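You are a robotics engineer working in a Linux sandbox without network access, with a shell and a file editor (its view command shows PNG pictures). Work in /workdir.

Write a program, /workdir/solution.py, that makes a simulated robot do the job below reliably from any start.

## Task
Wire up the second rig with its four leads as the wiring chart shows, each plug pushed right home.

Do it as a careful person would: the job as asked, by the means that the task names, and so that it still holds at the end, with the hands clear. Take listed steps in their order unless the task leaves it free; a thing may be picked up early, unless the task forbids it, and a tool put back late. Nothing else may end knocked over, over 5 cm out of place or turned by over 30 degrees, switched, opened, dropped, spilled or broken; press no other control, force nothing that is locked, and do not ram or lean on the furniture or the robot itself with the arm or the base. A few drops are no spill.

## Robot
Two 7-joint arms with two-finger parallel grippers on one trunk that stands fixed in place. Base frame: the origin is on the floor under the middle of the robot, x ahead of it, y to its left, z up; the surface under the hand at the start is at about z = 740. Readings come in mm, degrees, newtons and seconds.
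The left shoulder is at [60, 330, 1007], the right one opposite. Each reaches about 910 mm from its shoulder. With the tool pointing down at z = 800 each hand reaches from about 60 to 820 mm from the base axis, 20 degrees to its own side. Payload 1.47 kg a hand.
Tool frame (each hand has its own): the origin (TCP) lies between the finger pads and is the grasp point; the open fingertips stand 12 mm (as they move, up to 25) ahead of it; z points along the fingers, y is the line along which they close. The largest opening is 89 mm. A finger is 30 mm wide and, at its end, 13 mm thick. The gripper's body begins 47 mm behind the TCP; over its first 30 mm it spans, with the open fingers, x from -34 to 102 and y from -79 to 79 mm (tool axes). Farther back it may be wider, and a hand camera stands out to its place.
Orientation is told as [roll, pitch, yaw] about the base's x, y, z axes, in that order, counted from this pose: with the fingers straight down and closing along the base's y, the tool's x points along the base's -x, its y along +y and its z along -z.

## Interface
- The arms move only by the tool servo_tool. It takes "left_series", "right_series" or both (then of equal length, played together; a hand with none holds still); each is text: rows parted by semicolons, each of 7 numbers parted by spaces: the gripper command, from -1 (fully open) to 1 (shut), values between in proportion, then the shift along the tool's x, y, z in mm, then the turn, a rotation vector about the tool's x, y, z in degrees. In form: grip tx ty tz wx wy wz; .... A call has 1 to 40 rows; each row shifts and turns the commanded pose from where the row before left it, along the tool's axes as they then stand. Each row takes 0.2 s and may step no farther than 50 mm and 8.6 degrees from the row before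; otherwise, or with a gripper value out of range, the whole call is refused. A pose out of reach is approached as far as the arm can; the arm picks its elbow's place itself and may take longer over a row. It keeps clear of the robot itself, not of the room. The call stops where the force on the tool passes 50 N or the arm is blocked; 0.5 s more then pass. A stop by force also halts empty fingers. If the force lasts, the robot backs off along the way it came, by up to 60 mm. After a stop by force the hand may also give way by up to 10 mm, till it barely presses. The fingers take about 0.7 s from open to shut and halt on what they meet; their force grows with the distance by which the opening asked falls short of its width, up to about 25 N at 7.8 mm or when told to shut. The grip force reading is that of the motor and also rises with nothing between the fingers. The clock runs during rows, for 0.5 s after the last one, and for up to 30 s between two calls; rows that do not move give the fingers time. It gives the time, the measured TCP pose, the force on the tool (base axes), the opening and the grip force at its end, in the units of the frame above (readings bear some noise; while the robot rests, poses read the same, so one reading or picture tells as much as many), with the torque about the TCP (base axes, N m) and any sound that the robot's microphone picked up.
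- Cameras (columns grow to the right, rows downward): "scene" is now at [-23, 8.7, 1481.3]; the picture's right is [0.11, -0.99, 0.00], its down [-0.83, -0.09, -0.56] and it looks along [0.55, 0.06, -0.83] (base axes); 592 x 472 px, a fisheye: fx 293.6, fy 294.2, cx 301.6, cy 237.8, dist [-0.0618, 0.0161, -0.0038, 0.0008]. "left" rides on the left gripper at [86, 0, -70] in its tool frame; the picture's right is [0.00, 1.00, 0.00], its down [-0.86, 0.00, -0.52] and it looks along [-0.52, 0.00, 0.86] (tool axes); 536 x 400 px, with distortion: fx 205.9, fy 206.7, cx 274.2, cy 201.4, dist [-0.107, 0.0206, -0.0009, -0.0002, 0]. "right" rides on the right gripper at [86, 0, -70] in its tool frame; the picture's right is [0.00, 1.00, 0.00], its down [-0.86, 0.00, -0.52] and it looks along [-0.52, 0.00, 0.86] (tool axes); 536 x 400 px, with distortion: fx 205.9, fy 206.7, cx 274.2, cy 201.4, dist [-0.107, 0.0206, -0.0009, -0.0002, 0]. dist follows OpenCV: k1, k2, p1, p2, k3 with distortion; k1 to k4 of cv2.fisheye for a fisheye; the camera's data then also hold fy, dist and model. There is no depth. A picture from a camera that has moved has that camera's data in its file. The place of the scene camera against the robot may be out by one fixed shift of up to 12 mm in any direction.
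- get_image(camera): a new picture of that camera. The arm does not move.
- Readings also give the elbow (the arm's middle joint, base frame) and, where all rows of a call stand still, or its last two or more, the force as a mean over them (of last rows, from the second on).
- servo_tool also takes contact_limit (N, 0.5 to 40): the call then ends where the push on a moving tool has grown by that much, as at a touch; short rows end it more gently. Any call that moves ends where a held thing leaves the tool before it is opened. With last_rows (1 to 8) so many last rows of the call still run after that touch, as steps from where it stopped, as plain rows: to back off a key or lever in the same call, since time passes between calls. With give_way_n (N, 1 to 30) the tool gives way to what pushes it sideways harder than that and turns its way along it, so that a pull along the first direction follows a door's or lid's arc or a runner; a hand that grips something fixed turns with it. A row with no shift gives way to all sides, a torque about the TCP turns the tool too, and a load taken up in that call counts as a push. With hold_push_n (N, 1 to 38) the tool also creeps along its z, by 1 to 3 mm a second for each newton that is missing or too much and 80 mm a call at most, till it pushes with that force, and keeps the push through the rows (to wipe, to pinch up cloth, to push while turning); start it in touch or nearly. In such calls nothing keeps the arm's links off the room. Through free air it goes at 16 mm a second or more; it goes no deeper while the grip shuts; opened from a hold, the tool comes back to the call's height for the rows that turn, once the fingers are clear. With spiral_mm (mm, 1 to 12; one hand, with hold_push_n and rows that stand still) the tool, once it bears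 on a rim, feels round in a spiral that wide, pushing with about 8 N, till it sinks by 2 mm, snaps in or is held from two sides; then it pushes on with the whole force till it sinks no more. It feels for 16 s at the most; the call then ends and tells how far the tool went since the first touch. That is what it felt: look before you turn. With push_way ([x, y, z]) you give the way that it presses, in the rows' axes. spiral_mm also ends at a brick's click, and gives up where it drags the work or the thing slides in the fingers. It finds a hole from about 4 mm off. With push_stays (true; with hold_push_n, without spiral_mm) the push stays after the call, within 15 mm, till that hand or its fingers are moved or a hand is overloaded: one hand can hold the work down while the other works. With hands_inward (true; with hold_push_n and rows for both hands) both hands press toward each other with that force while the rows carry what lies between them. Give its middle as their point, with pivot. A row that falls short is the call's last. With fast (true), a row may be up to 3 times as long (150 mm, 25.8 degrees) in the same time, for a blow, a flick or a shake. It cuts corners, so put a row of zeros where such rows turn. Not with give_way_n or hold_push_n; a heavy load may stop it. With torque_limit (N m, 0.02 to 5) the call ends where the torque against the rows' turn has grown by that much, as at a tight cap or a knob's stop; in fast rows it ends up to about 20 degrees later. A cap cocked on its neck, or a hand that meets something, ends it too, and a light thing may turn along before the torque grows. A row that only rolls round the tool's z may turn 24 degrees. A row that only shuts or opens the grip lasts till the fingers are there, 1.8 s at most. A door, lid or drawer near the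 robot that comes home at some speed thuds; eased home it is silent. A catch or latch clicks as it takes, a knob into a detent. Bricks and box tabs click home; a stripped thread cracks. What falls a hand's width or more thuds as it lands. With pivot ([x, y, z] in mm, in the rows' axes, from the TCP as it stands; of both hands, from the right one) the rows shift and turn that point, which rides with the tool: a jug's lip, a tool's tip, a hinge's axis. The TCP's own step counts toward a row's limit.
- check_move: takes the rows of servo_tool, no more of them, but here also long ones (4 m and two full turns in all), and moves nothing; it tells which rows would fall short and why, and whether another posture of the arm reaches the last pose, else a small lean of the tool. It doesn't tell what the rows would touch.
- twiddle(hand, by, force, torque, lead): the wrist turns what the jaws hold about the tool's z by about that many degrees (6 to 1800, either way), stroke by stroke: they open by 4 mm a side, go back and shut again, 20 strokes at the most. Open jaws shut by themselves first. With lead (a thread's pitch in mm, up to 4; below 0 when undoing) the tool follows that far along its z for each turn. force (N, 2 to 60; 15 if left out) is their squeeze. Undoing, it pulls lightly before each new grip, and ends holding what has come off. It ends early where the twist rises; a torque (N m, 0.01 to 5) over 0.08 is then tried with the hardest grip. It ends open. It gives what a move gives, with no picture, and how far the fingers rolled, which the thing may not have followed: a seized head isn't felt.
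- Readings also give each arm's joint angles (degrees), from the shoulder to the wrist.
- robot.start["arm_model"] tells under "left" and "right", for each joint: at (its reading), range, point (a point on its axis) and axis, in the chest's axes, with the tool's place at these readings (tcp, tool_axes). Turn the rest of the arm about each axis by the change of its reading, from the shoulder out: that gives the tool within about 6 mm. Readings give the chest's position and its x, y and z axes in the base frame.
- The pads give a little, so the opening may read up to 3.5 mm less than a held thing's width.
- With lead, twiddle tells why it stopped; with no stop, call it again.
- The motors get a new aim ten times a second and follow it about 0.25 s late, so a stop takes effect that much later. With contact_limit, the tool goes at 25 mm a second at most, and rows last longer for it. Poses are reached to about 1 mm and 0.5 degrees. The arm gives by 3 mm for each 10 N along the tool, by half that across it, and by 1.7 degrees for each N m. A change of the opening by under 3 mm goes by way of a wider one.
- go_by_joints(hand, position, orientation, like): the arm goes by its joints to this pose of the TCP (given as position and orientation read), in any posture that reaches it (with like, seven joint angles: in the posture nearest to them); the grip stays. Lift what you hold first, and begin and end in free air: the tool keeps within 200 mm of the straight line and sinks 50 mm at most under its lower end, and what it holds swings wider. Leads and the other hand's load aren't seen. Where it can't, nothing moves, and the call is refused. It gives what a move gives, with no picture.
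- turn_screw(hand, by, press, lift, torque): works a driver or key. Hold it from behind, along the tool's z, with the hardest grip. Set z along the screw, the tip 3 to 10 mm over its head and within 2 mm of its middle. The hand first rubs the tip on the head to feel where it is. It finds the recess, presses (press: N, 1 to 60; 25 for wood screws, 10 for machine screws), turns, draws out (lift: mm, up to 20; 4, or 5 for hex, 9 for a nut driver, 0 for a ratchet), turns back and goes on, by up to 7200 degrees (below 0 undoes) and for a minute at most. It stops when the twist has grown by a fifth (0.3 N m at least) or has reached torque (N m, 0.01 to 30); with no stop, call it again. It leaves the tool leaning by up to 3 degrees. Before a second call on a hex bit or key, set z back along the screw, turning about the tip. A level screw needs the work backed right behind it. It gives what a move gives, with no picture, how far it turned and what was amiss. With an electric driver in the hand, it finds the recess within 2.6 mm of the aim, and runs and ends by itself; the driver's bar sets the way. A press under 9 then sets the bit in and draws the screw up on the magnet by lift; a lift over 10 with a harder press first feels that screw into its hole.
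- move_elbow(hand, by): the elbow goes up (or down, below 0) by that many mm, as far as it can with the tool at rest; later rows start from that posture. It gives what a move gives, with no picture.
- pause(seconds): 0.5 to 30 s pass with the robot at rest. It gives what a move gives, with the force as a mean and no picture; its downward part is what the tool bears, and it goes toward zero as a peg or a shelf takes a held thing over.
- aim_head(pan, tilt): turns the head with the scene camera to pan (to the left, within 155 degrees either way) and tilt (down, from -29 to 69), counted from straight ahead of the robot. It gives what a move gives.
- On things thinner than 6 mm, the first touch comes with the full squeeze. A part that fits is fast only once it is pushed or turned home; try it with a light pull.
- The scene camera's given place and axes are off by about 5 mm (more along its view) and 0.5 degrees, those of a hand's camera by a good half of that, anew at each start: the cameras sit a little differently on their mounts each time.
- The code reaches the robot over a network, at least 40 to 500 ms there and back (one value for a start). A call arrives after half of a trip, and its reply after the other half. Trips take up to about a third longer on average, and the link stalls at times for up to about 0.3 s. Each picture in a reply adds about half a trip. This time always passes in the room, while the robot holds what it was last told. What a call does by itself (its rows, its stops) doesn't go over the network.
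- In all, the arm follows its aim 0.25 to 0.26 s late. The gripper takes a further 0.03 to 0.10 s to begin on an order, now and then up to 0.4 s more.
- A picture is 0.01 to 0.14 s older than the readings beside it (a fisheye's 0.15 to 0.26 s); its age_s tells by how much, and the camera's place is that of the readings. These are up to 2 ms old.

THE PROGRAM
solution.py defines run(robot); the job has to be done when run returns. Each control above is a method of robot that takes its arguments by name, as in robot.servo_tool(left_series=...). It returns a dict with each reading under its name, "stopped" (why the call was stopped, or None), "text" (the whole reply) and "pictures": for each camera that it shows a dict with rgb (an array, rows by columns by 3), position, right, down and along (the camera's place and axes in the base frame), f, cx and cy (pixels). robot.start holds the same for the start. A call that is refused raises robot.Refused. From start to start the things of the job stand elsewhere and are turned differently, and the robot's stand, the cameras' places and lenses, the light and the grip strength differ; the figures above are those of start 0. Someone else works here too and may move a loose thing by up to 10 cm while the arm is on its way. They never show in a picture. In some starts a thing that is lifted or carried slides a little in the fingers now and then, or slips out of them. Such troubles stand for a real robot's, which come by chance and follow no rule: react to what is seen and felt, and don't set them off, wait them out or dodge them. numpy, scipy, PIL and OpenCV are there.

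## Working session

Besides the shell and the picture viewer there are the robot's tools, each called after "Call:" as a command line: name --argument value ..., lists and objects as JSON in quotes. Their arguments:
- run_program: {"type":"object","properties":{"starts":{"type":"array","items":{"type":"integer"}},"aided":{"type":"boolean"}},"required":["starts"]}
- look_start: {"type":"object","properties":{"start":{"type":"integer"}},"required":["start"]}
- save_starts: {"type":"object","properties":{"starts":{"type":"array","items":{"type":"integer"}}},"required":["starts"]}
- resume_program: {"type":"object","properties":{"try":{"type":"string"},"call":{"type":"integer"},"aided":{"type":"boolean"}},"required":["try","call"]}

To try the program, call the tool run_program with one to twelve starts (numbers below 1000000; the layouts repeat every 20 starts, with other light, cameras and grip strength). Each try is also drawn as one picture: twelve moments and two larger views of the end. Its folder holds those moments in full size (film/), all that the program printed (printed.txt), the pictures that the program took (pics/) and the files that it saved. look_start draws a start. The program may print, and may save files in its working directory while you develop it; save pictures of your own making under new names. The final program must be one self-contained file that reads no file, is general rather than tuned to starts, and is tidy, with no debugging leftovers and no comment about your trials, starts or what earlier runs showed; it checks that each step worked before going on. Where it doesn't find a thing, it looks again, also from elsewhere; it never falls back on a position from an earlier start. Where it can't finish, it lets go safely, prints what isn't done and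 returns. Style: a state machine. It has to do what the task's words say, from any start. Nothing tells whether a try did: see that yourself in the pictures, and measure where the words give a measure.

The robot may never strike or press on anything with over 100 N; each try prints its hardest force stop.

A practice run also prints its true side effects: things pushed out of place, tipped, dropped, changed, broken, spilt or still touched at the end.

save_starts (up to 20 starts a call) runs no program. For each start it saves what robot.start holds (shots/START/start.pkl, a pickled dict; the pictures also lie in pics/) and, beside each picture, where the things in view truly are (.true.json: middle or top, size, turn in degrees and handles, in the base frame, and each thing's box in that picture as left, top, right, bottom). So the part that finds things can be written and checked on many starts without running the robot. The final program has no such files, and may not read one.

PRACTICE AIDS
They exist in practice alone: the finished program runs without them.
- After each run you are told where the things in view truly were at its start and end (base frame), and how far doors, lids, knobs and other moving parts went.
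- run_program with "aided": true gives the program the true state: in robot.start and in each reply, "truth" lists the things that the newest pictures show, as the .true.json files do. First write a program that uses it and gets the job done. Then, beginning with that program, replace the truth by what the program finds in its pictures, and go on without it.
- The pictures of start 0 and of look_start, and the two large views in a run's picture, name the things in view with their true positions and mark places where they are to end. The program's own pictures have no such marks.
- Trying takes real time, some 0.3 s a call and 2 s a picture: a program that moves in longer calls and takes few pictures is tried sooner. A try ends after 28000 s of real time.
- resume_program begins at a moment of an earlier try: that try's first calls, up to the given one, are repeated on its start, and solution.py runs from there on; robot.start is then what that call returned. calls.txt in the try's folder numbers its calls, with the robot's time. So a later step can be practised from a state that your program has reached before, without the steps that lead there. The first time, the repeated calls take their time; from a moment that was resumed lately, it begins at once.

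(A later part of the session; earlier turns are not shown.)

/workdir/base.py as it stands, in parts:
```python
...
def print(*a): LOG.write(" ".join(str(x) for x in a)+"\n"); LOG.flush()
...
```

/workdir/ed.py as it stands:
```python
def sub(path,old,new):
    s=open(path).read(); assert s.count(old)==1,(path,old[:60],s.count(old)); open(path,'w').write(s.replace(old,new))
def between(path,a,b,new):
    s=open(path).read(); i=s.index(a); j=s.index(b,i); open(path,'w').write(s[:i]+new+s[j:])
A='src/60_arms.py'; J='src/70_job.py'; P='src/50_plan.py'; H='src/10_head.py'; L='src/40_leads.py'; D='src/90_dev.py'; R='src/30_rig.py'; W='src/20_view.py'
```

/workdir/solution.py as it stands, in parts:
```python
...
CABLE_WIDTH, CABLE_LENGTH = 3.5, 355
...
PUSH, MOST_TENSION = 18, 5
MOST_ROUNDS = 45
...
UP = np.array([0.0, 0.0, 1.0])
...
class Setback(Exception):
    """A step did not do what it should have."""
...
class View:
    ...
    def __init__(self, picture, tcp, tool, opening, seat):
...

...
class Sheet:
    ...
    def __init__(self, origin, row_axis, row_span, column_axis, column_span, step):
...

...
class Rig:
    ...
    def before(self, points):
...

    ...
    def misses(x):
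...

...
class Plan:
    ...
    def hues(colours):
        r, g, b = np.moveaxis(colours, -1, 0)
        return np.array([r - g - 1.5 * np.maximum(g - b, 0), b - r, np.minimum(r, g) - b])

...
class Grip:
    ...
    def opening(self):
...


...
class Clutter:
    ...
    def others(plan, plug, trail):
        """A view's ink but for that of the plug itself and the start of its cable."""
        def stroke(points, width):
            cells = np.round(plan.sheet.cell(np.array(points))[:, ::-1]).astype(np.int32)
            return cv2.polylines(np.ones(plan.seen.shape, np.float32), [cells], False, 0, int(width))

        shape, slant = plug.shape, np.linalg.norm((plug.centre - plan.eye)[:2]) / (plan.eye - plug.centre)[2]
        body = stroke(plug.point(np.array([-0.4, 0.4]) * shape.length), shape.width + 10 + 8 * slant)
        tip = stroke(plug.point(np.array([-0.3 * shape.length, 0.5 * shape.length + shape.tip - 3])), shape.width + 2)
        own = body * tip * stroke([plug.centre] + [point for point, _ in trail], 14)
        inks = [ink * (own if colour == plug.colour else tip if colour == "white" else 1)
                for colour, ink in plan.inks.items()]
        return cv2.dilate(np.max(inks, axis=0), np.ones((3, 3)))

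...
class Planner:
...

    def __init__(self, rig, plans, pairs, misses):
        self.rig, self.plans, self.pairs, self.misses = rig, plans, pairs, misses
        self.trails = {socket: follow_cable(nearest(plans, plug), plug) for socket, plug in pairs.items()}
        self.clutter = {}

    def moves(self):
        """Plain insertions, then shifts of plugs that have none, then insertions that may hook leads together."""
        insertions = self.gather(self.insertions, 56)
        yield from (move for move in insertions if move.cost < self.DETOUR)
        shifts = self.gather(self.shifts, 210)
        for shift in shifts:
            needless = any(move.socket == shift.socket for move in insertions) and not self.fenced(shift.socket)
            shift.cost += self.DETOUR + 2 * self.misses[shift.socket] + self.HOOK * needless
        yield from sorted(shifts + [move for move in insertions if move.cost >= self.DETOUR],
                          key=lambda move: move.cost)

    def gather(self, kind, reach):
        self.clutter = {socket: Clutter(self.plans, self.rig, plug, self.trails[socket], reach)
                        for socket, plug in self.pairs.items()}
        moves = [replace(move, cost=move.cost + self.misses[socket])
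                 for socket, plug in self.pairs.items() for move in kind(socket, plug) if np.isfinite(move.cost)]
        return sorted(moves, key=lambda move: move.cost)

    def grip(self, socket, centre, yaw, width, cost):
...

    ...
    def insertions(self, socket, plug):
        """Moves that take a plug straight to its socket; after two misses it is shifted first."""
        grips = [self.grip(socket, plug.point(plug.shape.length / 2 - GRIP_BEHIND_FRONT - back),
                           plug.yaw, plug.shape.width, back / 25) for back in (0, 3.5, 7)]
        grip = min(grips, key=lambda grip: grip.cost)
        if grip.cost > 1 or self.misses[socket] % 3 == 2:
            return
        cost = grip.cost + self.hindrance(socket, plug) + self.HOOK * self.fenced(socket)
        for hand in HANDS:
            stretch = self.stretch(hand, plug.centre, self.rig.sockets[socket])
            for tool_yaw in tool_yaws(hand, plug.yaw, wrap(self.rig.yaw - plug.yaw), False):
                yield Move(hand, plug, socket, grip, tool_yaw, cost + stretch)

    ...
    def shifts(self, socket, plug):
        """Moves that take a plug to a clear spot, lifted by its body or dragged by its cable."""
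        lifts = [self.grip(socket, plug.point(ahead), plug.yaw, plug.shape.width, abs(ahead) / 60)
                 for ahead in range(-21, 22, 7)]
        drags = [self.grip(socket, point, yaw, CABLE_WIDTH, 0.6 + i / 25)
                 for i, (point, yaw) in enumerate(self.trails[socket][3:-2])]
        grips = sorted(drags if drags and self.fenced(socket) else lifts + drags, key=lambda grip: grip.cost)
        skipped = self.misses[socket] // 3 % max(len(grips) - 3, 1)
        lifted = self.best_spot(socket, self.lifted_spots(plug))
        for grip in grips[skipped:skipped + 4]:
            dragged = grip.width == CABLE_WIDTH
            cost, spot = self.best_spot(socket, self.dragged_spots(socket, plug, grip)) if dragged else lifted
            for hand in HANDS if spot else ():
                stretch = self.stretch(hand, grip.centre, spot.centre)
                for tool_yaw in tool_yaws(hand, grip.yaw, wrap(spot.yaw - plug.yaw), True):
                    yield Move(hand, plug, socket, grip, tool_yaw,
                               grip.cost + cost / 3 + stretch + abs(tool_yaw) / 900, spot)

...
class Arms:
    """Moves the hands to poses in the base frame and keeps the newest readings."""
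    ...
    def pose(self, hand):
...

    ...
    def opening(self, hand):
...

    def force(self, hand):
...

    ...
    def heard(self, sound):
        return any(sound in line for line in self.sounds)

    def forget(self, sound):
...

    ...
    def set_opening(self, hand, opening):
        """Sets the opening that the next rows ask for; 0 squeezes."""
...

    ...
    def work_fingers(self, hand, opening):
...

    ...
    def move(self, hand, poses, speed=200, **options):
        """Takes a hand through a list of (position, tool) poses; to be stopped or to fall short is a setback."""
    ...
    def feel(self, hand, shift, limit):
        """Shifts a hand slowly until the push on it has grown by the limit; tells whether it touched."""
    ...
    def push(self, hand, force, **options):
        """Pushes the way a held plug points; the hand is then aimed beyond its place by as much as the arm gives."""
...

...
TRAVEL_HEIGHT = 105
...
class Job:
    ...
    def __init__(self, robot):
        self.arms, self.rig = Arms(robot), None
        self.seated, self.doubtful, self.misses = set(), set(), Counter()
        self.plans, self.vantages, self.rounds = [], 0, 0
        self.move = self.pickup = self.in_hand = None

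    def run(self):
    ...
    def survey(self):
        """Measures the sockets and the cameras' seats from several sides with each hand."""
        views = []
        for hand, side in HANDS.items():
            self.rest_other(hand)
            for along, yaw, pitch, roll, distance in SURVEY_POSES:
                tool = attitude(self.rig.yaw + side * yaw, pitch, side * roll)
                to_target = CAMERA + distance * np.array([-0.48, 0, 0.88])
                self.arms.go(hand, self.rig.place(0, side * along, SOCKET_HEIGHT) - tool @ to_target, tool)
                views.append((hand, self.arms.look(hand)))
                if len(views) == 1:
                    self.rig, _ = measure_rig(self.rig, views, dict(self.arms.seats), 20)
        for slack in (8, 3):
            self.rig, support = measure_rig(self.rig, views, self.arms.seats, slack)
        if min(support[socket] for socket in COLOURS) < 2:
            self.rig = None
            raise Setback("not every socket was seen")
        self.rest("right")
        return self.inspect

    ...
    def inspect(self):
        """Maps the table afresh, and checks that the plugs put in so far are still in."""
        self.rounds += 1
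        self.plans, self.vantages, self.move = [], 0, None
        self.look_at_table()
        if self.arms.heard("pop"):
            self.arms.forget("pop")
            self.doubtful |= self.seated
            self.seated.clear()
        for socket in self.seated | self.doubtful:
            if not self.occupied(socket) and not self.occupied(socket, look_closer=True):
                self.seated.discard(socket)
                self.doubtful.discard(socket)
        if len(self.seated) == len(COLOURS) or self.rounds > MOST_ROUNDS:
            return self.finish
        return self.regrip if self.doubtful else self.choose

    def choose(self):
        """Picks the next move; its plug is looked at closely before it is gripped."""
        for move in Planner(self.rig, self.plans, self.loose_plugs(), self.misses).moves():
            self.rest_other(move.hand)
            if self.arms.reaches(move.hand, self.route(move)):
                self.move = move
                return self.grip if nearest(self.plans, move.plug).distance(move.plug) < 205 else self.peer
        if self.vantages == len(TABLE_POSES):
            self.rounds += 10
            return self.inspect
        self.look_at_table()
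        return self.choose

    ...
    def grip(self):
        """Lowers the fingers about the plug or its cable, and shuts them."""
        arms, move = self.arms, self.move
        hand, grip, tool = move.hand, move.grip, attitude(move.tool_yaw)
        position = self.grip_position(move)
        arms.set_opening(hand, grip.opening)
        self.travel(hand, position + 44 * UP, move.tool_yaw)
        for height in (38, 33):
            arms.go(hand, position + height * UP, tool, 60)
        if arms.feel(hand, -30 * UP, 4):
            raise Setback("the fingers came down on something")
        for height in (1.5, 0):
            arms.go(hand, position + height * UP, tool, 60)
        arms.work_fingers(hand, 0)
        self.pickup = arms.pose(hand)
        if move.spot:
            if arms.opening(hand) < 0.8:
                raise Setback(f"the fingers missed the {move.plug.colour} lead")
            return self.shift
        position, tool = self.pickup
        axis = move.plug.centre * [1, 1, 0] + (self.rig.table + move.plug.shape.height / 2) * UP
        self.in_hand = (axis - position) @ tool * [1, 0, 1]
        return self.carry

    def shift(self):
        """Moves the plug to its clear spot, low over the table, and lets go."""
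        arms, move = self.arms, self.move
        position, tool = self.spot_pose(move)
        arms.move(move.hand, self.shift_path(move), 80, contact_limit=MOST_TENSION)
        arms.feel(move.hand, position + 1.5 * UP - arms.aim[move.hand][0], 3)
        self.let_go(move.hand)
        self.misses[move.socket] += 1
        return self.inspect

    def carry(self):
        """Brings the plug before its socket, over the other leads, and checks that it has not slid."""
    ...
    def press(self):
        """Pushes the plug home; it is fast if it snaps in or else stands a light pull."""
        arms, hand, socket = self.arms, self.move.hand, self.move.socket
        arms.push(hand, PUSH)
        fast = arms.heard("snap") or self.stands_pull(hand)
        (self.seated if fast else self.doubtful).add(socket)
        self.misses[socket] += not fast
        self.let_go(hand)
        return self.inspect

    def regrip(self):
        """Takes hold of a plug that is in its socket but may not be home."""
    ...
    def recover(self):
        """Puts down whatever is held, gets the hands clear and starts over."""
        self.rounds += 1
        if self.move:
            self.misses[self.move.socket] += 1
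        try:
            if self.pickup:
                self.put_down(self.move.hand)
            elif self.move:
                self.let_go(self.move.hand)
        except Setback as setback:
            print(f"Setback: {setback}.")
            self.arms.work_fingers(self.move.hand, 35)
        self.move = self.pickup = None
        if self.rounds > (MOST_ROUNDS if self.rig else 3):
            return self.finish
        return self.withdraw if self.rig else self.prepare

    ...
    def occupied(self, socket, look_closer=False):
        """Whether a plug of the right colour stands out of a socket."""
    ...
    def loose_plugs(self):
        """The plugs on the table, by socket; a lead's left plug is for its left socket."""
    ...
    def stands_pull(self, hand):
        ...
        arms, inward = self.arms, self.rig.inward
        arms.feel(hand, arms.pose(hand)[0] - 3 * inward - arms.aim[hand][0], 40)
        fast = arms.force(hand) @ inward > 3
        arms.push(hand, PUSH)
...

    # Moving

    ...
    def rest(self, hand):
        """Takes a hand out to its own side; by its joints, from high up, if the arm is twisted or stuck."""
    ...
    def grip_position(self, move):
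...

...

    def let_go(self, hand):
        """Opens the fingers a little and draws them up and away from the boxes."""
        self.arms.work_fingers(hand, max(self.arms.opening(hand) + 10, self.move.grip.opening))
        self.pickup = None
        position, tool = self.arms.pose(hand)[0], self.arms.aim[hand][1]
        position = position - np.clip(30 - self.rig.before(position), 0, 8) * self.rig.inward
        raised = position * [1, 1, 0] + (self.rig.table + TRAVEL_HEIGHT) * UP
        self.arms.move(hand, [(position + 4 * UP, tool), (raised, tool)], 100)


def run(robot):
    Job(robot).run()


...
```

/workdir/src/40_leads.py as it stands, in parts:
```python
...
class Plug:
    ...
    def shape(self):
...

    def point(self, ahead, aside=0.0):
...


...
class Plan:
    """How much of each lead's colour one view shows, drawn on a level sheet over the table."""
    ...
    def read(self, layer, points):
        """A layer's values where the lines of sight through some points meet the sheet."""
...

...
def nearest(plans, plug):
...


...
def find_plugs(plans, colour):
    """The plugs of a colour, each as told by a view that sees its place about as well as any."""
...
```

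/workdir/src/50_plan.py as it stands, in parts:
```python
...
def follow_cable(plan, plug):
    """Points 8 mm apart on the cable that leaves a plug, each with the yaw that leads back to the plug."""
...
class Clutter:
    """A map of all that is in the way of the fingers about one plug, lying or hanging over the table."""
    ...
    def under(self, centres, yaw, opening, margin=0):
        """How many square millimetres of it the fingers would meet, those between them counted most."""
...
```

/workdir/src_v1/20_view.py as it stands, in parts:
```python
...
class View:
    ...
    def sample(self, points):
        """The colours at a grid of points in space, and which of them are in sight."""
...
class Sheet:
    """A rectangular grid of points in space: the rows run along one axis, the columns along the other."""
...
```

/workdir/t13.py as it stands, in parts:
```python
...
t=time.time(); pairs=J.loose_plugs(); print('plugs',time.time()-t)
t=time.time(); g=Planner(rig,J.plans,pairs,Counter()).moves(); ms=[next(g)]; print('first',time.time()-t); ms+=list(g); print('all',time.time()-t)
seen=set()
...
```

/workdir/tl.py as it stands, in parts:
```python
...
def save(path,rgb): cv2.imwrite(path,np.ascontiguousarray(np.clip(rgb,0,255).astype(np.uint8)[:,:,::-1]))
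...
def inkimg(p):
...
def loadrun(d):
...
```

```bash
cd /workdir; python3 lv.py 015_start8 | cut -c1-150 | head -24; python3 lv.py 015_start13 | cut -c1-150 | head -24;  python3 lv.py 015_start1 | cut -c1-150; python3 lv.py 015_start9 | cut -c1-150; cat tops.py
```

```text
== runs/015_start8
181 shift left driver DATA blue[471 159]-6°s0.94 grip[492 157] w17 c0.51 tool-6 cost21.28 blue[486 189]0°s1.00
235 shift left supply OUT red[567 74]-43°s0.94 grip[484 145] w3.5 c0.92 tool-31 cost22.21 red[517 149]-70°s1.00
243 SETBACK the fingers missed the red lead
254 shift left driver POWER red[547 15]-36°s0.86 grip[490 56] w3.5 c0.79 tool-34 cost23.25 red[448 2]26°s1.00
263 SETBACK a move was stopped: stopped in row 10 (left hand): touch pose now lies on the row's line, as far along as the tool got
276 shift left supply OUT red[566 71]-19°s0.94 grip[461 106] w3.5 c0.95 tool-19 cost25.21 red[498 132]-57°s1.00
296 shift left driver POWER red[479 67]-51°s0.89 grip[444 109] w3.5 c0.64 tool-50 cost24.66 red[431 125]-51°s1.00
316 shift left driver POWER red[428 123]-50°s0.90 grip[399 158] w3.5 c0.60 tool-51 cost27.44 red[390 169]-50°s1.00
336 shift left supply OUT red[386 168]-51°s0.90 grip[359 205] w3.5 c0.60 tool120 cost27.70 red[389 221]-109°s1.00
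356 shift left driver POWER red[497 145]-87°s0.90 grip[497 199] w3.5 c0.64 tool85 cost30.54 red[468 185]-33°s1.00
379 shift left supply OUT red[365 212]-68°s0.96 grip[370 199] w12 c2.05 tool-68 cost31.74 red[395 257]0°s1.00
399 shift left driver POWER red[458 184]-64°s0.90 grip[468 165] w12 c0.92 tool-64 cost33.64 red[503 169]0°s1.00
419 shift left supply OUT red[395 200]-39°s0.92 grip[354 245] w3.5 c0.68 tool113 cost35.26 red[387 222]-74°s1.00
441 shift left driver POWER red[499 181]-59°s0.91 grip[474 229] w3.5 c0.64 tool112 cost36.60 red[462 217]-30°s1.00
461 shift left supply OUT red[365 214]-63°s0.96 grip[371 202] w12 c2.15 tool-63 cost37.98 red[410 169]0°s1.00
481 shift left supply OUT red[459 209]-27°s0.92 grip[403 236] w3.5 c0.68 tool-26 cost39.38 red[405 236]-27°s1.00
501 shift left driver POWER red[412 172]-14°s0.91 grip[352 189] w3.5 c0.68 tool-20 cost41.05 red[400 179]-39°s1.00
529 shift left supply OUT red[406 236]-23°s0.92 grip[426 228] w12 c0.74 tool-23 cost42.32 red[451 236]0°s1.00
549 shift left supply OUT red[452 235]-4°s0.91 grip[391 245] w3.5 c0.68 tool-20 cost45.38 red[409 246]-12°s1.00
569 shift left driver POWER red[394 177]-27°s0.93 grip[413 167] w12 c0.97 tool-27 cost42.57 red[439 162]0°s1.00
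589 shift left driver POWER red[439 162]-1°s0.92 grip[377 164] w3.5 c0.68 tool-4 cost45.48 red[398 137]48°s1.00
609 shift left driver POWER red[404 132]44°s0.90 grip[419 146] w12 c0.78 tool44 cost48.44 red[449 162]0°s1.00
629 shift left supply OUT red[416 229]36°s0.90 grip[357 192] w3.5 c0.72 tool25 cost48.94 red[389 195]68°s1.00
== runs/015_start13
212 shift right driver POWER red[485 -4]-72°s0.91 grip[485 -4] w12 c0.00 tool-72 cost21.07 red[485 -19]0°s1.00
262 shift left driver DATA blue[443 230]61°s0.93 grip[433 212] w17 c0.64 tool61 cost21.53 blue[429 125]0°s1.00
275 #275 t482 l [379.1 376.0 970.8] [0.1 -0.2 0.3] F[-0.9 0.1 0.4] w88.9 q[-133 44 135 142 -31 74 -160]  heard: pop
279 not occupied driver POWER {}
282 not occupied driver POWER {'look_closer': True}
282 REGRIP
296 REGRIP
311 REGRIP
326 REGRIP
341 REGRIP
356 REGRIP
371 REGRIP
386 REGRIP
401 REGRIP
416 REGRIP
430 REGRIP
444 REGRIP
458 REGRIP
472 REGRIP
486 REGRIP
500 REGRIP
514 REGRIP
528 REGRIP
== runs/015_start1
213 shift left supply OUT red[458 180]-89°s0.84 grip[458 180] w12 c0.00 tool91 cost21.05 red[488 315]-0°s1.00
236 shift right keypad OUT yellow[454 -134]-32°s0.93 grip[416 -109] w3.5 c0.61 tool-37 cost21.33 yellow[403 -122]-0°s1.00
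284 shift left supply OUT red[487 302]3°s0.78 grip[507 304] w12 c0.44 tool3 cost24.04 red[502 332]-0°s1.00
304 shift left supply OUT red[499 324]13°s0.86 grip[499 324] w12 c0.00 tool13 cost26.54 red[514 339]-0°s1.00
350 END rounds 13 clock 610.9 calls 350 seated 8
== runs/015_start9
241 shift right keypad OUT yellow[459 -171]-36°s0.93 grip[387 -100] w3.5 c3.95 tool-59 cost26.26 yellow[440 -96]-85°s1.00
249 SETBACK the fingers missed the yellow lead
260 shift right keypad OUT yellow[453 -171]-42°s0.93 grip[469 -185] w12 c3.35 tool-42 cost27.12 yellow[469 -96]-0°s1.00
280 shift right keypad OUT yellow[470 -99]-17°s0.94 grip[470 -99] w12 c0.00 tool-17 cost26.49 yellow[470 -99]-0°s1.00
326 END rounds 13 clock 642.1 calls 326 seated 8
from tl import *
def tops(d,out,cols=3,scale=0.8,sel=None):
    rig,V=loadrun(d); ims=[]
    for i in range(14,len(V)-1):
        if V[i].tcp[2]>960 and V[i+1].tcp[2]>960 and V[i+1].n==V[i].n+1:
            sh=Sheet(rig.place(0,0,6),-rig.inward,(-15,290),-rig.left,(-350,350),1/scale)
            c,seen=mosaic(V[i:i+2],sh); c=np.clip(c*130/np.median(c[seen]),0,255).astype(np.uint8)
            cv2.putText(c,f'#{V[i].n}',(3,c.shape[0]-5),0,.5,(255,255,0),1); ims.append(c)
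    if sel: ims=ims[sel]
    ims+=[ims[0]*0]*(-len(ims)%cols)
    save(out,np.vstack([np.hstack(ims[k:k+cols]) for k in range(0,len(ims),cols)]))
if __name__=='__main__': tops(sys.argv[1],'v/tops.png',sel=eval('np.s_['+sys.argv[2]+']') if len(sys.argv)>2 else None)
```

```bash
cd /workdir && python3 tops.py 015_start8 0:12
```

```text
(no output)
```

View /workdir/v/tops.png

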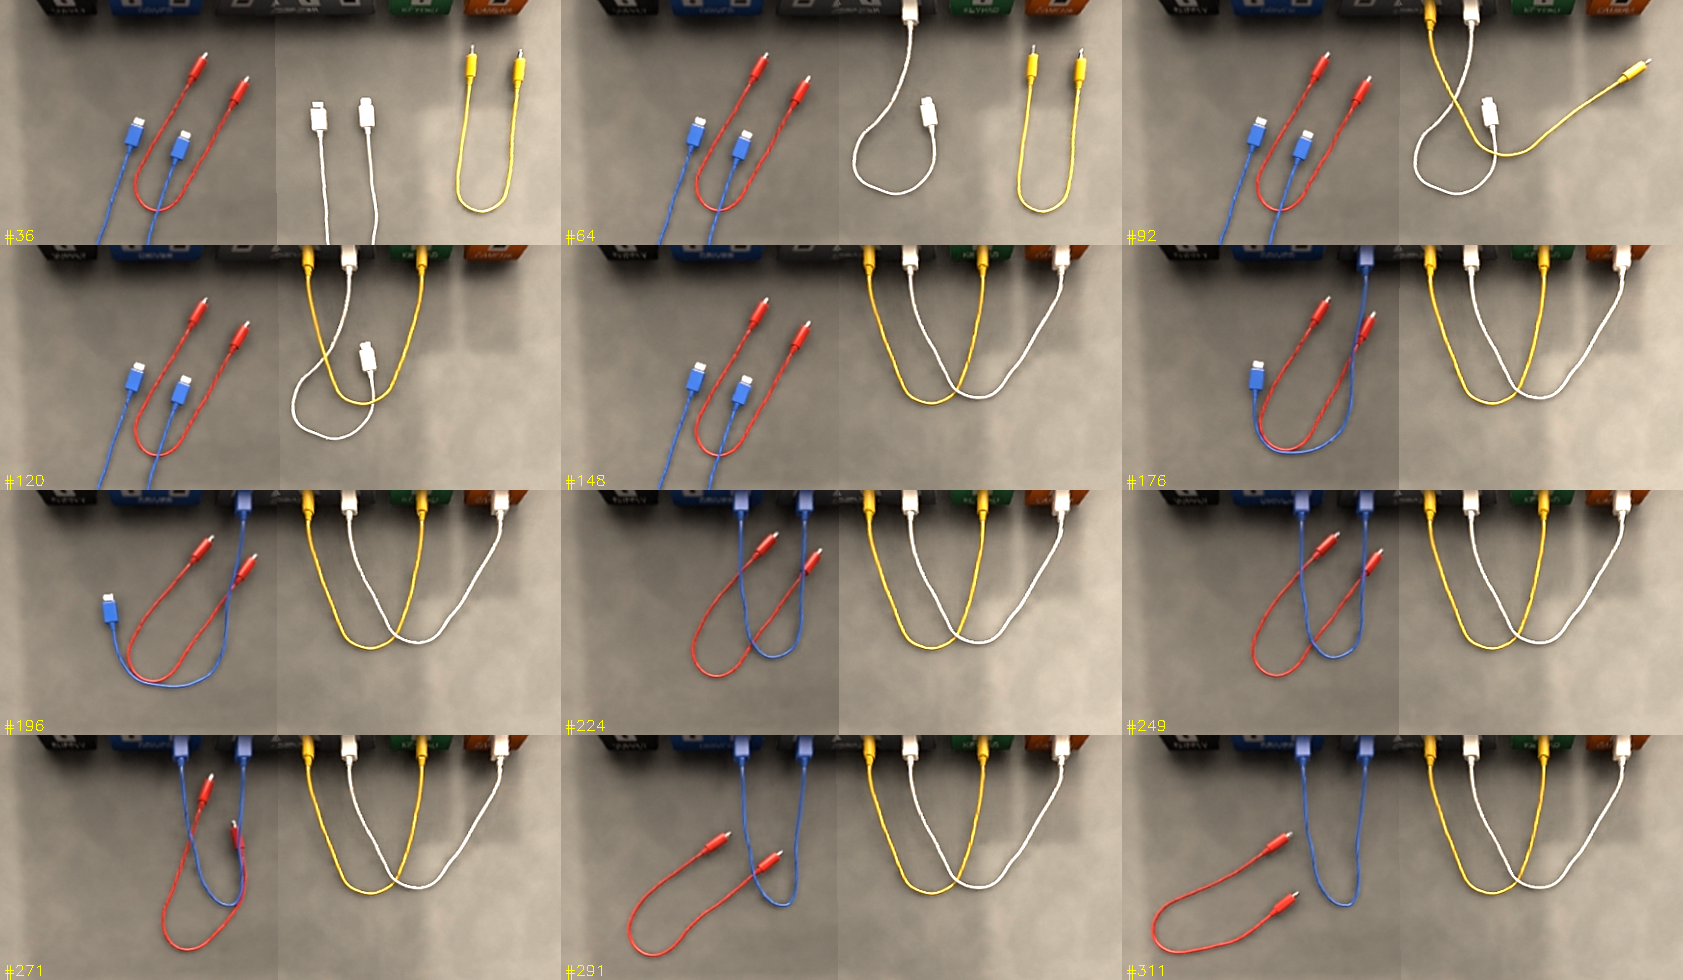

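```bash
cd /workdir && cat > t14.py <<'E'
from tl import *
rig,V=loadrun(sys.argv[1]); n=int(sys.argv[2]); col=sys.argv[3]
i=[v.n for v in V].index(n); vs=V[i:i+int(sys.argv[4]) if len(sys.argv)>4 else i+2]
plans=[Plan(v,rig) for v in vs]; rows=[]
for plug in find_plugs(plans,col)[:2]:
    p=nearest(plans,plug); v=vs[plans.index(p)]; tr=follow_cable(p,plug); C=Clutter(plans,rig,plug,tr,56)
    sh=Sheet(plug.centre,-rig.inward,(-56,56),-rig.left,(-56,56),0.4)
    c,_=v.sample(sh.points); ink=np.stack([p.read(x,sh.points) for x in np.moveaxis(inkimg(p),-1,0)],-1)
    m=cv2.resize(C.map[::-1,::-1],c.shape[1::-1])[...,None]*np.array([255,255,255])
    rows.append(np.hstack([c,ink,m])); print(plug,C.under(plug.point(-7),plug.yaw,plug.shape.width+11))
save('v/a.png',np.vstack(rows))
E
python3 t14.py 015_start8 311 red
```

```text
Plug(colour='red', centre=array([503.33092246, 132.09554471, 745.8541171 ]), yaw=np.float64(-53.852201891242316), score=np.float64(0.8914335474694695)) 291.5117790281306
Plug(colour='red', centre=array([427.19493219, 123.61941683, 745.8541171 ]), yaw=np.float64(-49.96222192092699), score=np.float64(0.8892687229943073)) 168.1565424345433
```

View /workdir/v/a.png

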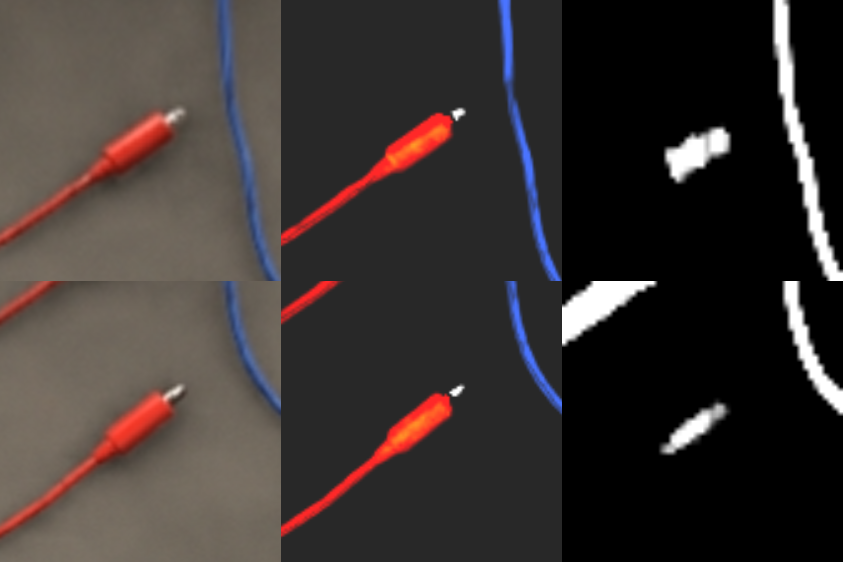

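```bash
cd /workdir && python3 lv.py 015_start8 240 243 130; python3 lv.py 015_start8 g ' w[0-5]\.[0-9] ' 75 | awk '{print $1,$6,$7,$8,$9,$10,$11,$12,$13}' | head -20; python3 lv.py 015_start13 262 312 190 | sed 's/ q\[[^]]*\]//' | grep -v '^[A-Z]*$'; python3 tops.py 015_start13 5:14
```

```text
== runs/015_start8
#240 t422 l [483.6 144.6 769.8] [-0.2 0.1 -30.7] F[0.2 -0.7 -0.3] w14.8 q[-38 38 62 127 -50 45 -153] {'contact_limit': 4}
#241 t423 l [484.0 144.6 768.6] [-0.2 0.1 -30.7] F[-0.2 0.2 -0.8] w14.8 q[-37 38 62 127 -50 45 -152]
#242 t424 l [483.4 145.5 766.4] [-0.2 0.1 -30.7] F[-0.4 -0.6 -0.7] w14.8 q[-37 38 61 127 -50 45 -152]
#243 t425 l [483.6 145.4 766.6] [0.0 -0.1 -31.0] F[-0.2 -0.1 0.1] w0.7 q[-37 38 61 127 -51 45 -152]
SETBACK the fingers missed the red lead
RECOVER
==        
try 71]-42°s0.89 grip[500 133] w3.5 c0.84 tool-38 c 
try 71]-42°s0.89 grip[493 138] w3.5 c0.88 tool-35 c 
try 71]-42°s0.89 grip[487 142] w3.5 c0.92 tool-33 c 
try 71]-42°s0.89 grip[500 133] w3.5 c0.84 tool142 c 
try 74]-43°s0.94 grip[503 132] w3.5 c0.80 tool-38 c 
try 74]-43°s0.94 grip[497 137] w3.5 c0.84 tool-37 c 
try 74]-43°s0.94 grip[490 141] w3.5 c0.88 tool-35 c 
try 74]-43°s0.94 grip[484 145] w3.5 c0.92 tool-31 c 
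#243 766.6] [0.0 -0.1 -31.0] F[-0.2 -0.1 0.1] w0.7
try 17]-33°s0.81 grip[495 52] w3.5 c1.00 tool-36  
try 15]-36°s0.86 grip[490 56] w3.5 c0.79 tool-34  
#262 766.5] [0.2 0.0 -34.0] F[0.1 0.0 0.7] w2.3
#263 781.3] [-0.1 -0.4 -2.6] F[2.7 1.0 0.1] w2.3
#264 780.3] [-0.1 -0.3 -2.6] F[2.5 0.6 0.5] w2.3
#265 769.7] [-0.1 -0.6 -2.6] F[3.1 0.6 0.4] w2.3
try 69]-18°s0.90 grip[465 104] w3.5 c1.06 tool160 c 
try 71]-19°s0.94 grip[461 106] w3.5 c0.95 tool-19 c 
#284 766.3] [-0.2 0.2 -19.2] F[0.8 0.5 1.1] w1.1
#285 780.3] [0.0 0.1 -56.7] F[-0.7 0.5 0.2] w0.9
== runs/015_start13
#262 pic 54 left r[559 240 766]0/90 r[559 161 766]1/90 b[443 229 745]61/90 b[558 31 766]0/90 y[561 -65 766]0/91 y[561 -197 766]0/91 w[559 -113 766]0/90 w[559 -288 766]0/90
loose driver DATA:blue[443 230]61°s0.93
try left driver DATA blue[443 230]61°s0.93 grip[433 212] w17 c0.64 tool61 cost21.53 blue[429 125]0°s1.00
#264 t456 l [434.0 212.3 812.2] [-0.1 0.2 61.3] F[0.2 0.0 0.1] w28.2
#265 t458 l [433.7 211.2 806.0] [0.0 0.2 61.3] F[0.1 0.0 1.0] w28.2
#266 t458 l [433.9 211.1 800.9] [0.1 -0.2 61.3] F[0.1 0.8 -0.9] w28.2
#267 t461 l [433.2 211.1 771.6] [0.1 -0.2 61.3] F[0.1 0.1 -0.5] w28.2 {'contact_limit': 4}
#268 t462 l [432.4 211.4 770.0] [0.1 -0.2 61.3] F[-0.4 0.4 -0.6] w28.2
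#269 t463 l [433.4 210.9 767.9] [-0.1 0.2 61.3] F[0.3 1.0 0.1] w28.2
#270 t465 l [433.3 210.9 767.9] [-0.1 0.2 61.3] F[-0.3 -0.6 -0.8] w16.9
#271 t471 l [408.1 124.6 807.8] [0.2 -0.2 0.3] F[0.5 0.8 -0.2] w16.9 {'contact_limit': 5}
#272 t475 l [408.4 126.2 770.7] [0.2 -0.3 0.4] F[1.4 0.2 1.0] w16.9 {'contact_limit': 3} stopped in row 14 (left hand): touch pose now lies on the row's line, 
#273 t477 l [407.9 125.9 770.4] [0.2 -0.3 0.4] F[-0.6 0.7 -0.7] w27.8
#274 t479 l [409.3 127.4 845.4] [0.2 -0.5 0.4] F[2.1 1.3 -1.3] w28.4
#275 t482 l [379.1 376.0 970.8] [0.1 -0.2 0.3] F[-0.9 0.1 0.4] w88.9  heard: pop
#276 t485 l [446.6 121.3 970.6] [-0.1 0.0 0.4] F[-0.8 0.7 0.2] w88.9
#277 t488 r [447.3 -168.0 970.6] [0.2 0.1 0.2] F[-0.1 -0.5 -0.2] w88.4
#278 pic 55 left r[558 240 767]1/87 r[442 191 753]-26/90 b[431 175 745]69/90 b[558 31 766]0/90 y[561 -65 766]0/91 y[561 -197 766]0/91 w[559 -113 766]0/90 w[559 -288 766]0/90
#279 pic 56 right r[558 240 767]1/87 r[442 191 753]-26/90 b[431 175 745]69/90 b[558 31 766]0/90 y[561 -65 766]0/91 y[561 -197 766]0/91 w[559 -113 766]0/90 w[559 -288 766]0/90
not occupied driver POWER {}
#280 t492 r [383.1 -423.4 970.7] [-0.1 0.0 0.3] F[-0.8 0.4 1.0] w88.4
#281 t494 l [550.1 162.2 845.8] [-0.1 0.0 0.4] F[-0.3 0.6 -0.9] w88.9
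#282 pic 57 left r[558 240 767]1/87 r[442 191 753]-26/90 b[431 175 745]69/90 b[558 31 766]0/90 y[561 -65 766]0/91 y[561 -197 766]0/91 w[559 -113 766]0/90 w[559 -288 766]0/90
not occupied driver POWER {'look_closer': True}
#283 t498 l [380.6 376.3 971.2] [0.2 0.1 0.3] F[-0.5 -0.1 -0.2] w88.9
#284 t501 r [541.6 -287.9 805.0] [-0.1 0.0 0.2] F[-0.7 0.1 -0.5] w28.4
#285 t502 r [542.5 -287.9 803.3] [-0.1 0.0 0.2] F[0.0 -0.4 -0.1] w28.4
#286 t504 r [543.1 -287.4 784.3] [-0.1 0.0 0.3] F[0.1 -0.3 0.6] w28.4 {'contact_limit': 3}
#287 t506 r [543.1 -287.5 784.3] [-0.1 0.0 0.3] F[-0.3 0.3 0.0] w17.0
#288 t508 r [543.8 -287.9 783.3] [-0.2 1.0 0.4] F[-17.0 -0.9 6.9] w16.8 {'hold_push_n': 18}
#289 t509 r [543.3 -288.1 782.8] [0.3 0.0 0.4] F[3.0 0.4 -0.7] w16.8 {'contact_limit': 40}
#290 t511 r [544.4 -287.8 781.1] [-0.1 1.1 0.0] F[-18.6 -0.9 5.3] w16.8 {'hold_push_n': 18}
#291 t514 r [544.3 -287.9 781.2] [-0.1 1.2 0.0] F[0.0 -0.5 -0.3] w27.9
#292 t515 r [543.4 -287.4 845.5] [-0.1 0.1 0.0] F[0.3 -0.2 0.4] w27.9
#293 t518 r [448.0 -168.0 970.8] [0.2 -0.1 0.1] F[0.4 -0.7 -0.1] w89.0
#294 t522 l [445.6 121.2 971.2] [0.2 0.1 0.3] F[-0.8 -0.1 -0.4] w88.9
#295 pic 58 left r[558 240 767]1/87 r[442 191 753]-26/90 b[431 175 745]69/90 b[558 31 766]0/90 y[561 -65 766]0/91 y[561 -197 766]0/91 w[559 -113 766]0/90 w[558 -288 765]0/94
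#296 pic 59 right r[558 240 767]1/87 r[442 191 753]-26/90 b[431 175 745]69/90 b[558 31 766]0/90 y[561 -65 766]0/91 y[561 -197 766]0/91 w[559 -113 766]0/90 w[558 -288 765]0/94
#297 t525 r [383.5 -424.9 969.5] [0.2 -0.1 0.1] F[0.4 -0.2 -0.6] w89.0
#298 t528 l [541.5 31.5 804.3] [0.0 -0.1 -0.2] F[-0.4 -0.6 0.4] w29.2
#299 t529 l [541.6 31.5 802.6] [0.0 -0.1 0.3] F[-0.7 -0.2 -1.2] w29.2
#300 t531 l [541.6 31.3 784.1] [0.0 -0.1 0.3] F[0.1 -0.3 0.0] w29.2 {'contact_limit': 3}
#301 t533 l [541.5 31.1 784.3] [0.0 -0.1 0.3] F[-1.0 0.8 0.3] w17.2
#302 t535 l [542.1 31.0 784.0] [0.3 0.9 0.2] F[-17.8 4.6 8.0] w16.7 {'hold_push_n': 18}
#303 t536 l [541.6 31.3 783.5] [-0.2 -0.1 0.1] F[2.9 -1.8 0.4] w16.7 {'contact_limit': 40}
#304 t539 l [542.3 31.0 783.3] [0.1 0.9 0.1] F[-17.7 3.3 6.5] w16.7 {'hold_push_n': 18}
#305 t540 l [542.2 31.2 783.3] [0.1 1.0 0.0] F[1.1 0.0 -0.1] w27.8
#306 t542 l [541.9 30.9 845.3] [0.1 0.2 0.0] F[0.5 0.4 0.3] w27.8
#307 t546 l [379.5 376.5 969.2] [-0.1 -0.1 0.5] F[0.2 -0.2 -0.1] w88.7
#308 t550 l [445.7 121.1 970.4] [-0.1 -0.1 0.5] F[-0.2 0.1 0.3] w88.7
#309 t552 r [446.1 -167.6 969.1] [0.0 0.1 0.5] F[-0.7 -0.6 0.3] w89.0
#310 pic 60 left r[558 240 767]1/87 r[442 191 753]-27/90 b[431 175 745]69/90 b[558 31 765]0/92 y[561 -65 766]0/91 y[561 -197 766]0/91 w[559 -113 766]0/90 w[558 -288 765]0/94
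#311 pic 61 right r[558 240 767]1/87 r[442 191 753]-27/90 b[431 175 745]69/90 b[558 31 765]0/92 y[561 -65 766]0/91 y[561 -197 766]0/91 w[559 -113 766]0/90 w[558 -288 765]0/94
#312 t556 r [383.1 -423.4 970.8] [0.0 0.1 0.5] F[0.5 -0.1 0.6] w89.0
```

View /workdir/v/tops.png

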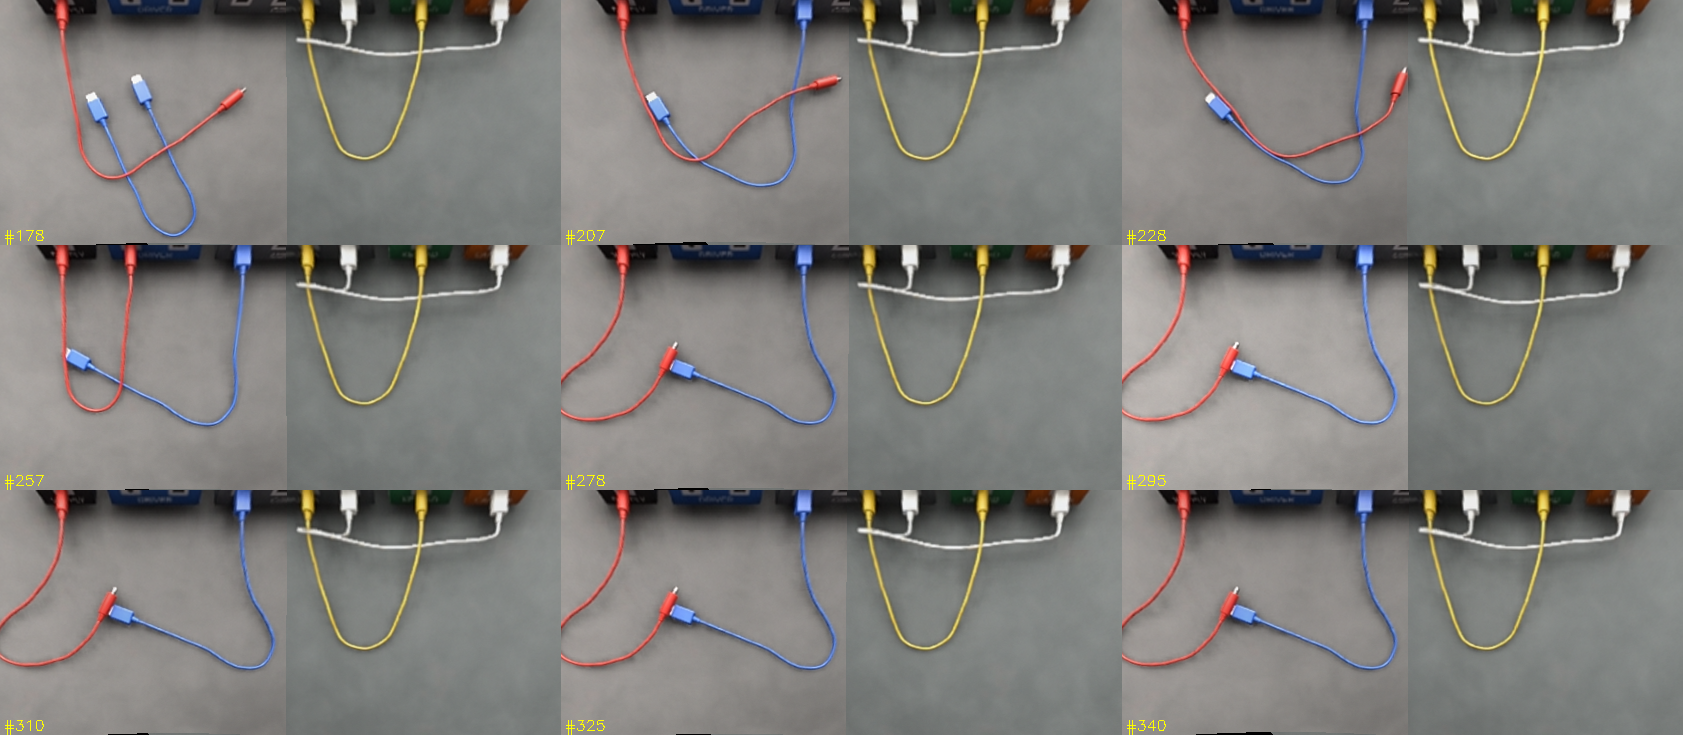

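```bash
cd /workdir && cat > e2.py <<'E'
from ed import *
sub(L,'b - r, np.minimum(r, g) - b])','b - r, np.minimum(r, g) - b - 0.4 * np.maximum(r - g, 0)])')
sub(P,'''        inks = [ink * (own if colour == plug.colour else tip if colour == "white" else 1)
                for colour, ink in plan.inks.items()]
''','''        inks = [ink * (own if colour == plug.colour else tip) for colour, ink in plan.inks.items()]
''')
sub(P,'''    def __init__(self, rig, plans, pairs, misses):
        self.rig, self.plans, self.pairs, self.misses = rig, plans, pairs, misses
''','''    def __init__(self, rig, plans, pairs, tries, misses):
        self.rig, self.plans, self.pairs, self.tries, self.misses = rig, plans, pairs, tries, misses
''')
sub(P,'self.DETOUR + 2 * self.misses[shift.socket]','self.DETOUR + 2 * self.tries[shift.socket]')
sub(P,'cost=move.cost + self.misses[socket])','cost=move.cost + self.tries[socket] / 2)')
sub(P,'self.misses[socket] % 3 == 2','self.misses[socket] >= 2')
sub(P,'skipped = self.misses[socket] // 3','skipped = self.tries[socket] // 3')
sub(J,'''        self.arms, self.rig = Arms(robot), None
        self.seated, self.doubtful, self.misses = set(), set(), Counter()
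''','''        self.arms, self.rig, self.surveyed = Arms(robot), None, False
        self.seated, self.doubtful = set(), set()
        # By socket: how often its plug was handled, and how often that went wrong since it was last shifted.
        self.tries, self.misses = Counter(), Counter()
''')
sub(J,'''            self.rig = None
            raise Setback("not every socket was seen")
        self.rest("right")
''','''            raise Setback("not every socket was seen")
        self.surveyed = True
''')
between(J,'        if self.arms.heard("pop")','        if len(self.seated) == len','''        empty = {socket for socket in self.seated | self.doubtful
                 if not self.occupied(socket) and not self.occupied(socket, look_closer=True)}
        self.seated -= empty
        self.doubtful -= empty
        if self.arms.heard("pop") > len(empty):
            self.seated, self.doubtful = set(), self.doubtful | self.seated
        self.arms.forget("pop")
''')
sub(A,'return any(sound in line for line in self.sounds)','return sum(line.count(sound) for line in self.sounds)')
sub(J,'self.loose_plugs(), self.misses).moves()','self.loose_plugs(), self.tries, self.misses).moves()')
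sub(J,'''        position = self.grip_position(move)
        arms.set_opening(hand, grip.opening)
''','''        position = self.grip_position(move)
        self.tries[move.socket] += 1
        arms.set_opening(hand, grip.opening)
''')
sub(J,'''            if arms.opening(hand) < 0.8:
                raise Setback(f"the fingers missed the {move.plug.colour} lead")
''','''            if grip.width > CABLE_WIDTH and arms.opening(hand) < 1:
                raise Setback(f"the fingers missed the {move.plug.colour} plug")
''')
sub(J,'        self.misses[move.socket] += 1\n        return self.inspect\n\n    def carry','        self.misses[move.socket] = 0\n        return self.inspect\n\n    def carry')
sub(J,'''        self.let_go(hand)
        return self.inspect

    def regrip''','''        self.let_go(hand)
        return self.regrip if fast and self.doubtful else self.inspect

    def regrip''')
sub(J,'''(MOST_ROUNDS if self.rig else 3)''','''(MOST_ROUNDS if self.surveyed else 3)''')
sub(J,'self.withdraw if self.rig else','self.withdraw if self.surveyed else')
between(J,'        arms.feel(hand, arms.pose(hand)[0] - 3 * inward','    # Moving','''        arms.feel(hand, arms.pose(hand)[0] - arms.aim[hand][0], 40)
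        for _ in range(5):
            arms.feel(hand, -1.5 * inward, 40)
            fast = arms.force(hand) @ inward > 3.5
            if fast:
                break
        arms.push(hand, PUSH)
        return fast or arms.heard("snap")

''')
between(J,'    def let_go(self','def run(robot)','''    def let_go(self, hand):
        """Opens the fingers a little and draws them up, toward the rig so that no cable is left taut on them."""
        arms, rig = self.arms, self.rig
        arms.work_fingers(hand, max(arms.opening(hand) + 10, self.move.grip.opening))
        self.pickup = None
        position, tool = arms.pose(hand)[0], arms.aim[hand][1]
        position = position - np.clip(30 - rig.before(position), 0, 8) * rig.inward
        slack = np.clip(rig.before(position) - 60, 0, 60) * rig.inward
        raised = position * [1, 1, 0] + slack + (rig.table + TRAVEL_HEIGHT) * UP
        arms.move(hand, [(position + 4 * UP, tool), (position + 30 * UP, tool), (raised, tool)], 100)


''')
E
python3 e2.py && cat src/*.py > solution.py && python3 t14.py 015_start8 311 red; sed -i 's/pairs,Counter())/pairs,Counter(),Counter())/' t13.py; python3 t13.py 015_start8 | head -12; cat t6.py | head -30
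```

```text
Plug(colour='red', centre=array([503.33092246, 132.09554471, 745.8541171 ]), yaw=np.float64(-53.852201891242316), score=np.float64(0.8914335474694695)) 0.0
Plug(colour='red', centre=array([427.19493219, 123.61941683, 745.8541171 ]), yaw=np.float64(-49.96222192092699), score=np.float64(0.8892687229943073)) 0.0
plans 0.3385756015777588
plugs 1.2790987491607666
first 0.2634284496307373
all 3.084686756134033
left supply OUT red(69,103,-29) 12 0.00 1.15 
right computer CAM white(134,-48,5) 17 0.00 2.81 
right computer KEYS yellow(66,-239,-6) 12 0.00 3.35 
right camera OUT white(129,-108,4) 17 0.00 3.65 
left computer ARM blue(169,125,-21) 17 0.65 4.40 
right keypad OUT yellow(72,-298,-5) 12 0.00 4.56 
left driver POWER red(98,51,-29) 12 0.00 6.52 
left driver DATA blue(153,183,-18) 17 0.67 21.44 blue(123,198,0)
from tl import *
from t5 import truth
cal=pickle.load(open('cal008.pkl','rb')); ims=[]
for s in (0,11,14,16,24,25):
    data=pickle.load(open(f'runs/008_start{s}/data.pkl','rb'))
    m,yaw,seats=cal[s]; rig=Rig(m,yaw)
    V=[View(p,t,R,o,seats[h]) for h,p,t,R,o in data][14:]
    t0=time.time();P=[Plan(v,rig) for v in V];t1=time.time()
    line=''
    for c in CHART:
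        for pl in find_plugs(P,c):
            T=min((t for t in truth(s) if t['name']==c+' plug'),key=lambda t:np.linalg.norm(t['centre']-pl.centre))
            f,l=heading(T['yaw']+90); d=pl.centre-T['centre']
            line+=f" {c[0]}{pl.score:.2f}({d@f:.1f},{d@l:.1f},{wrap(pl.yaw-T['yaw']-90):.0f})"
    print(s,line,round(t1-t0,1),round(time.time()-t1,1))
```

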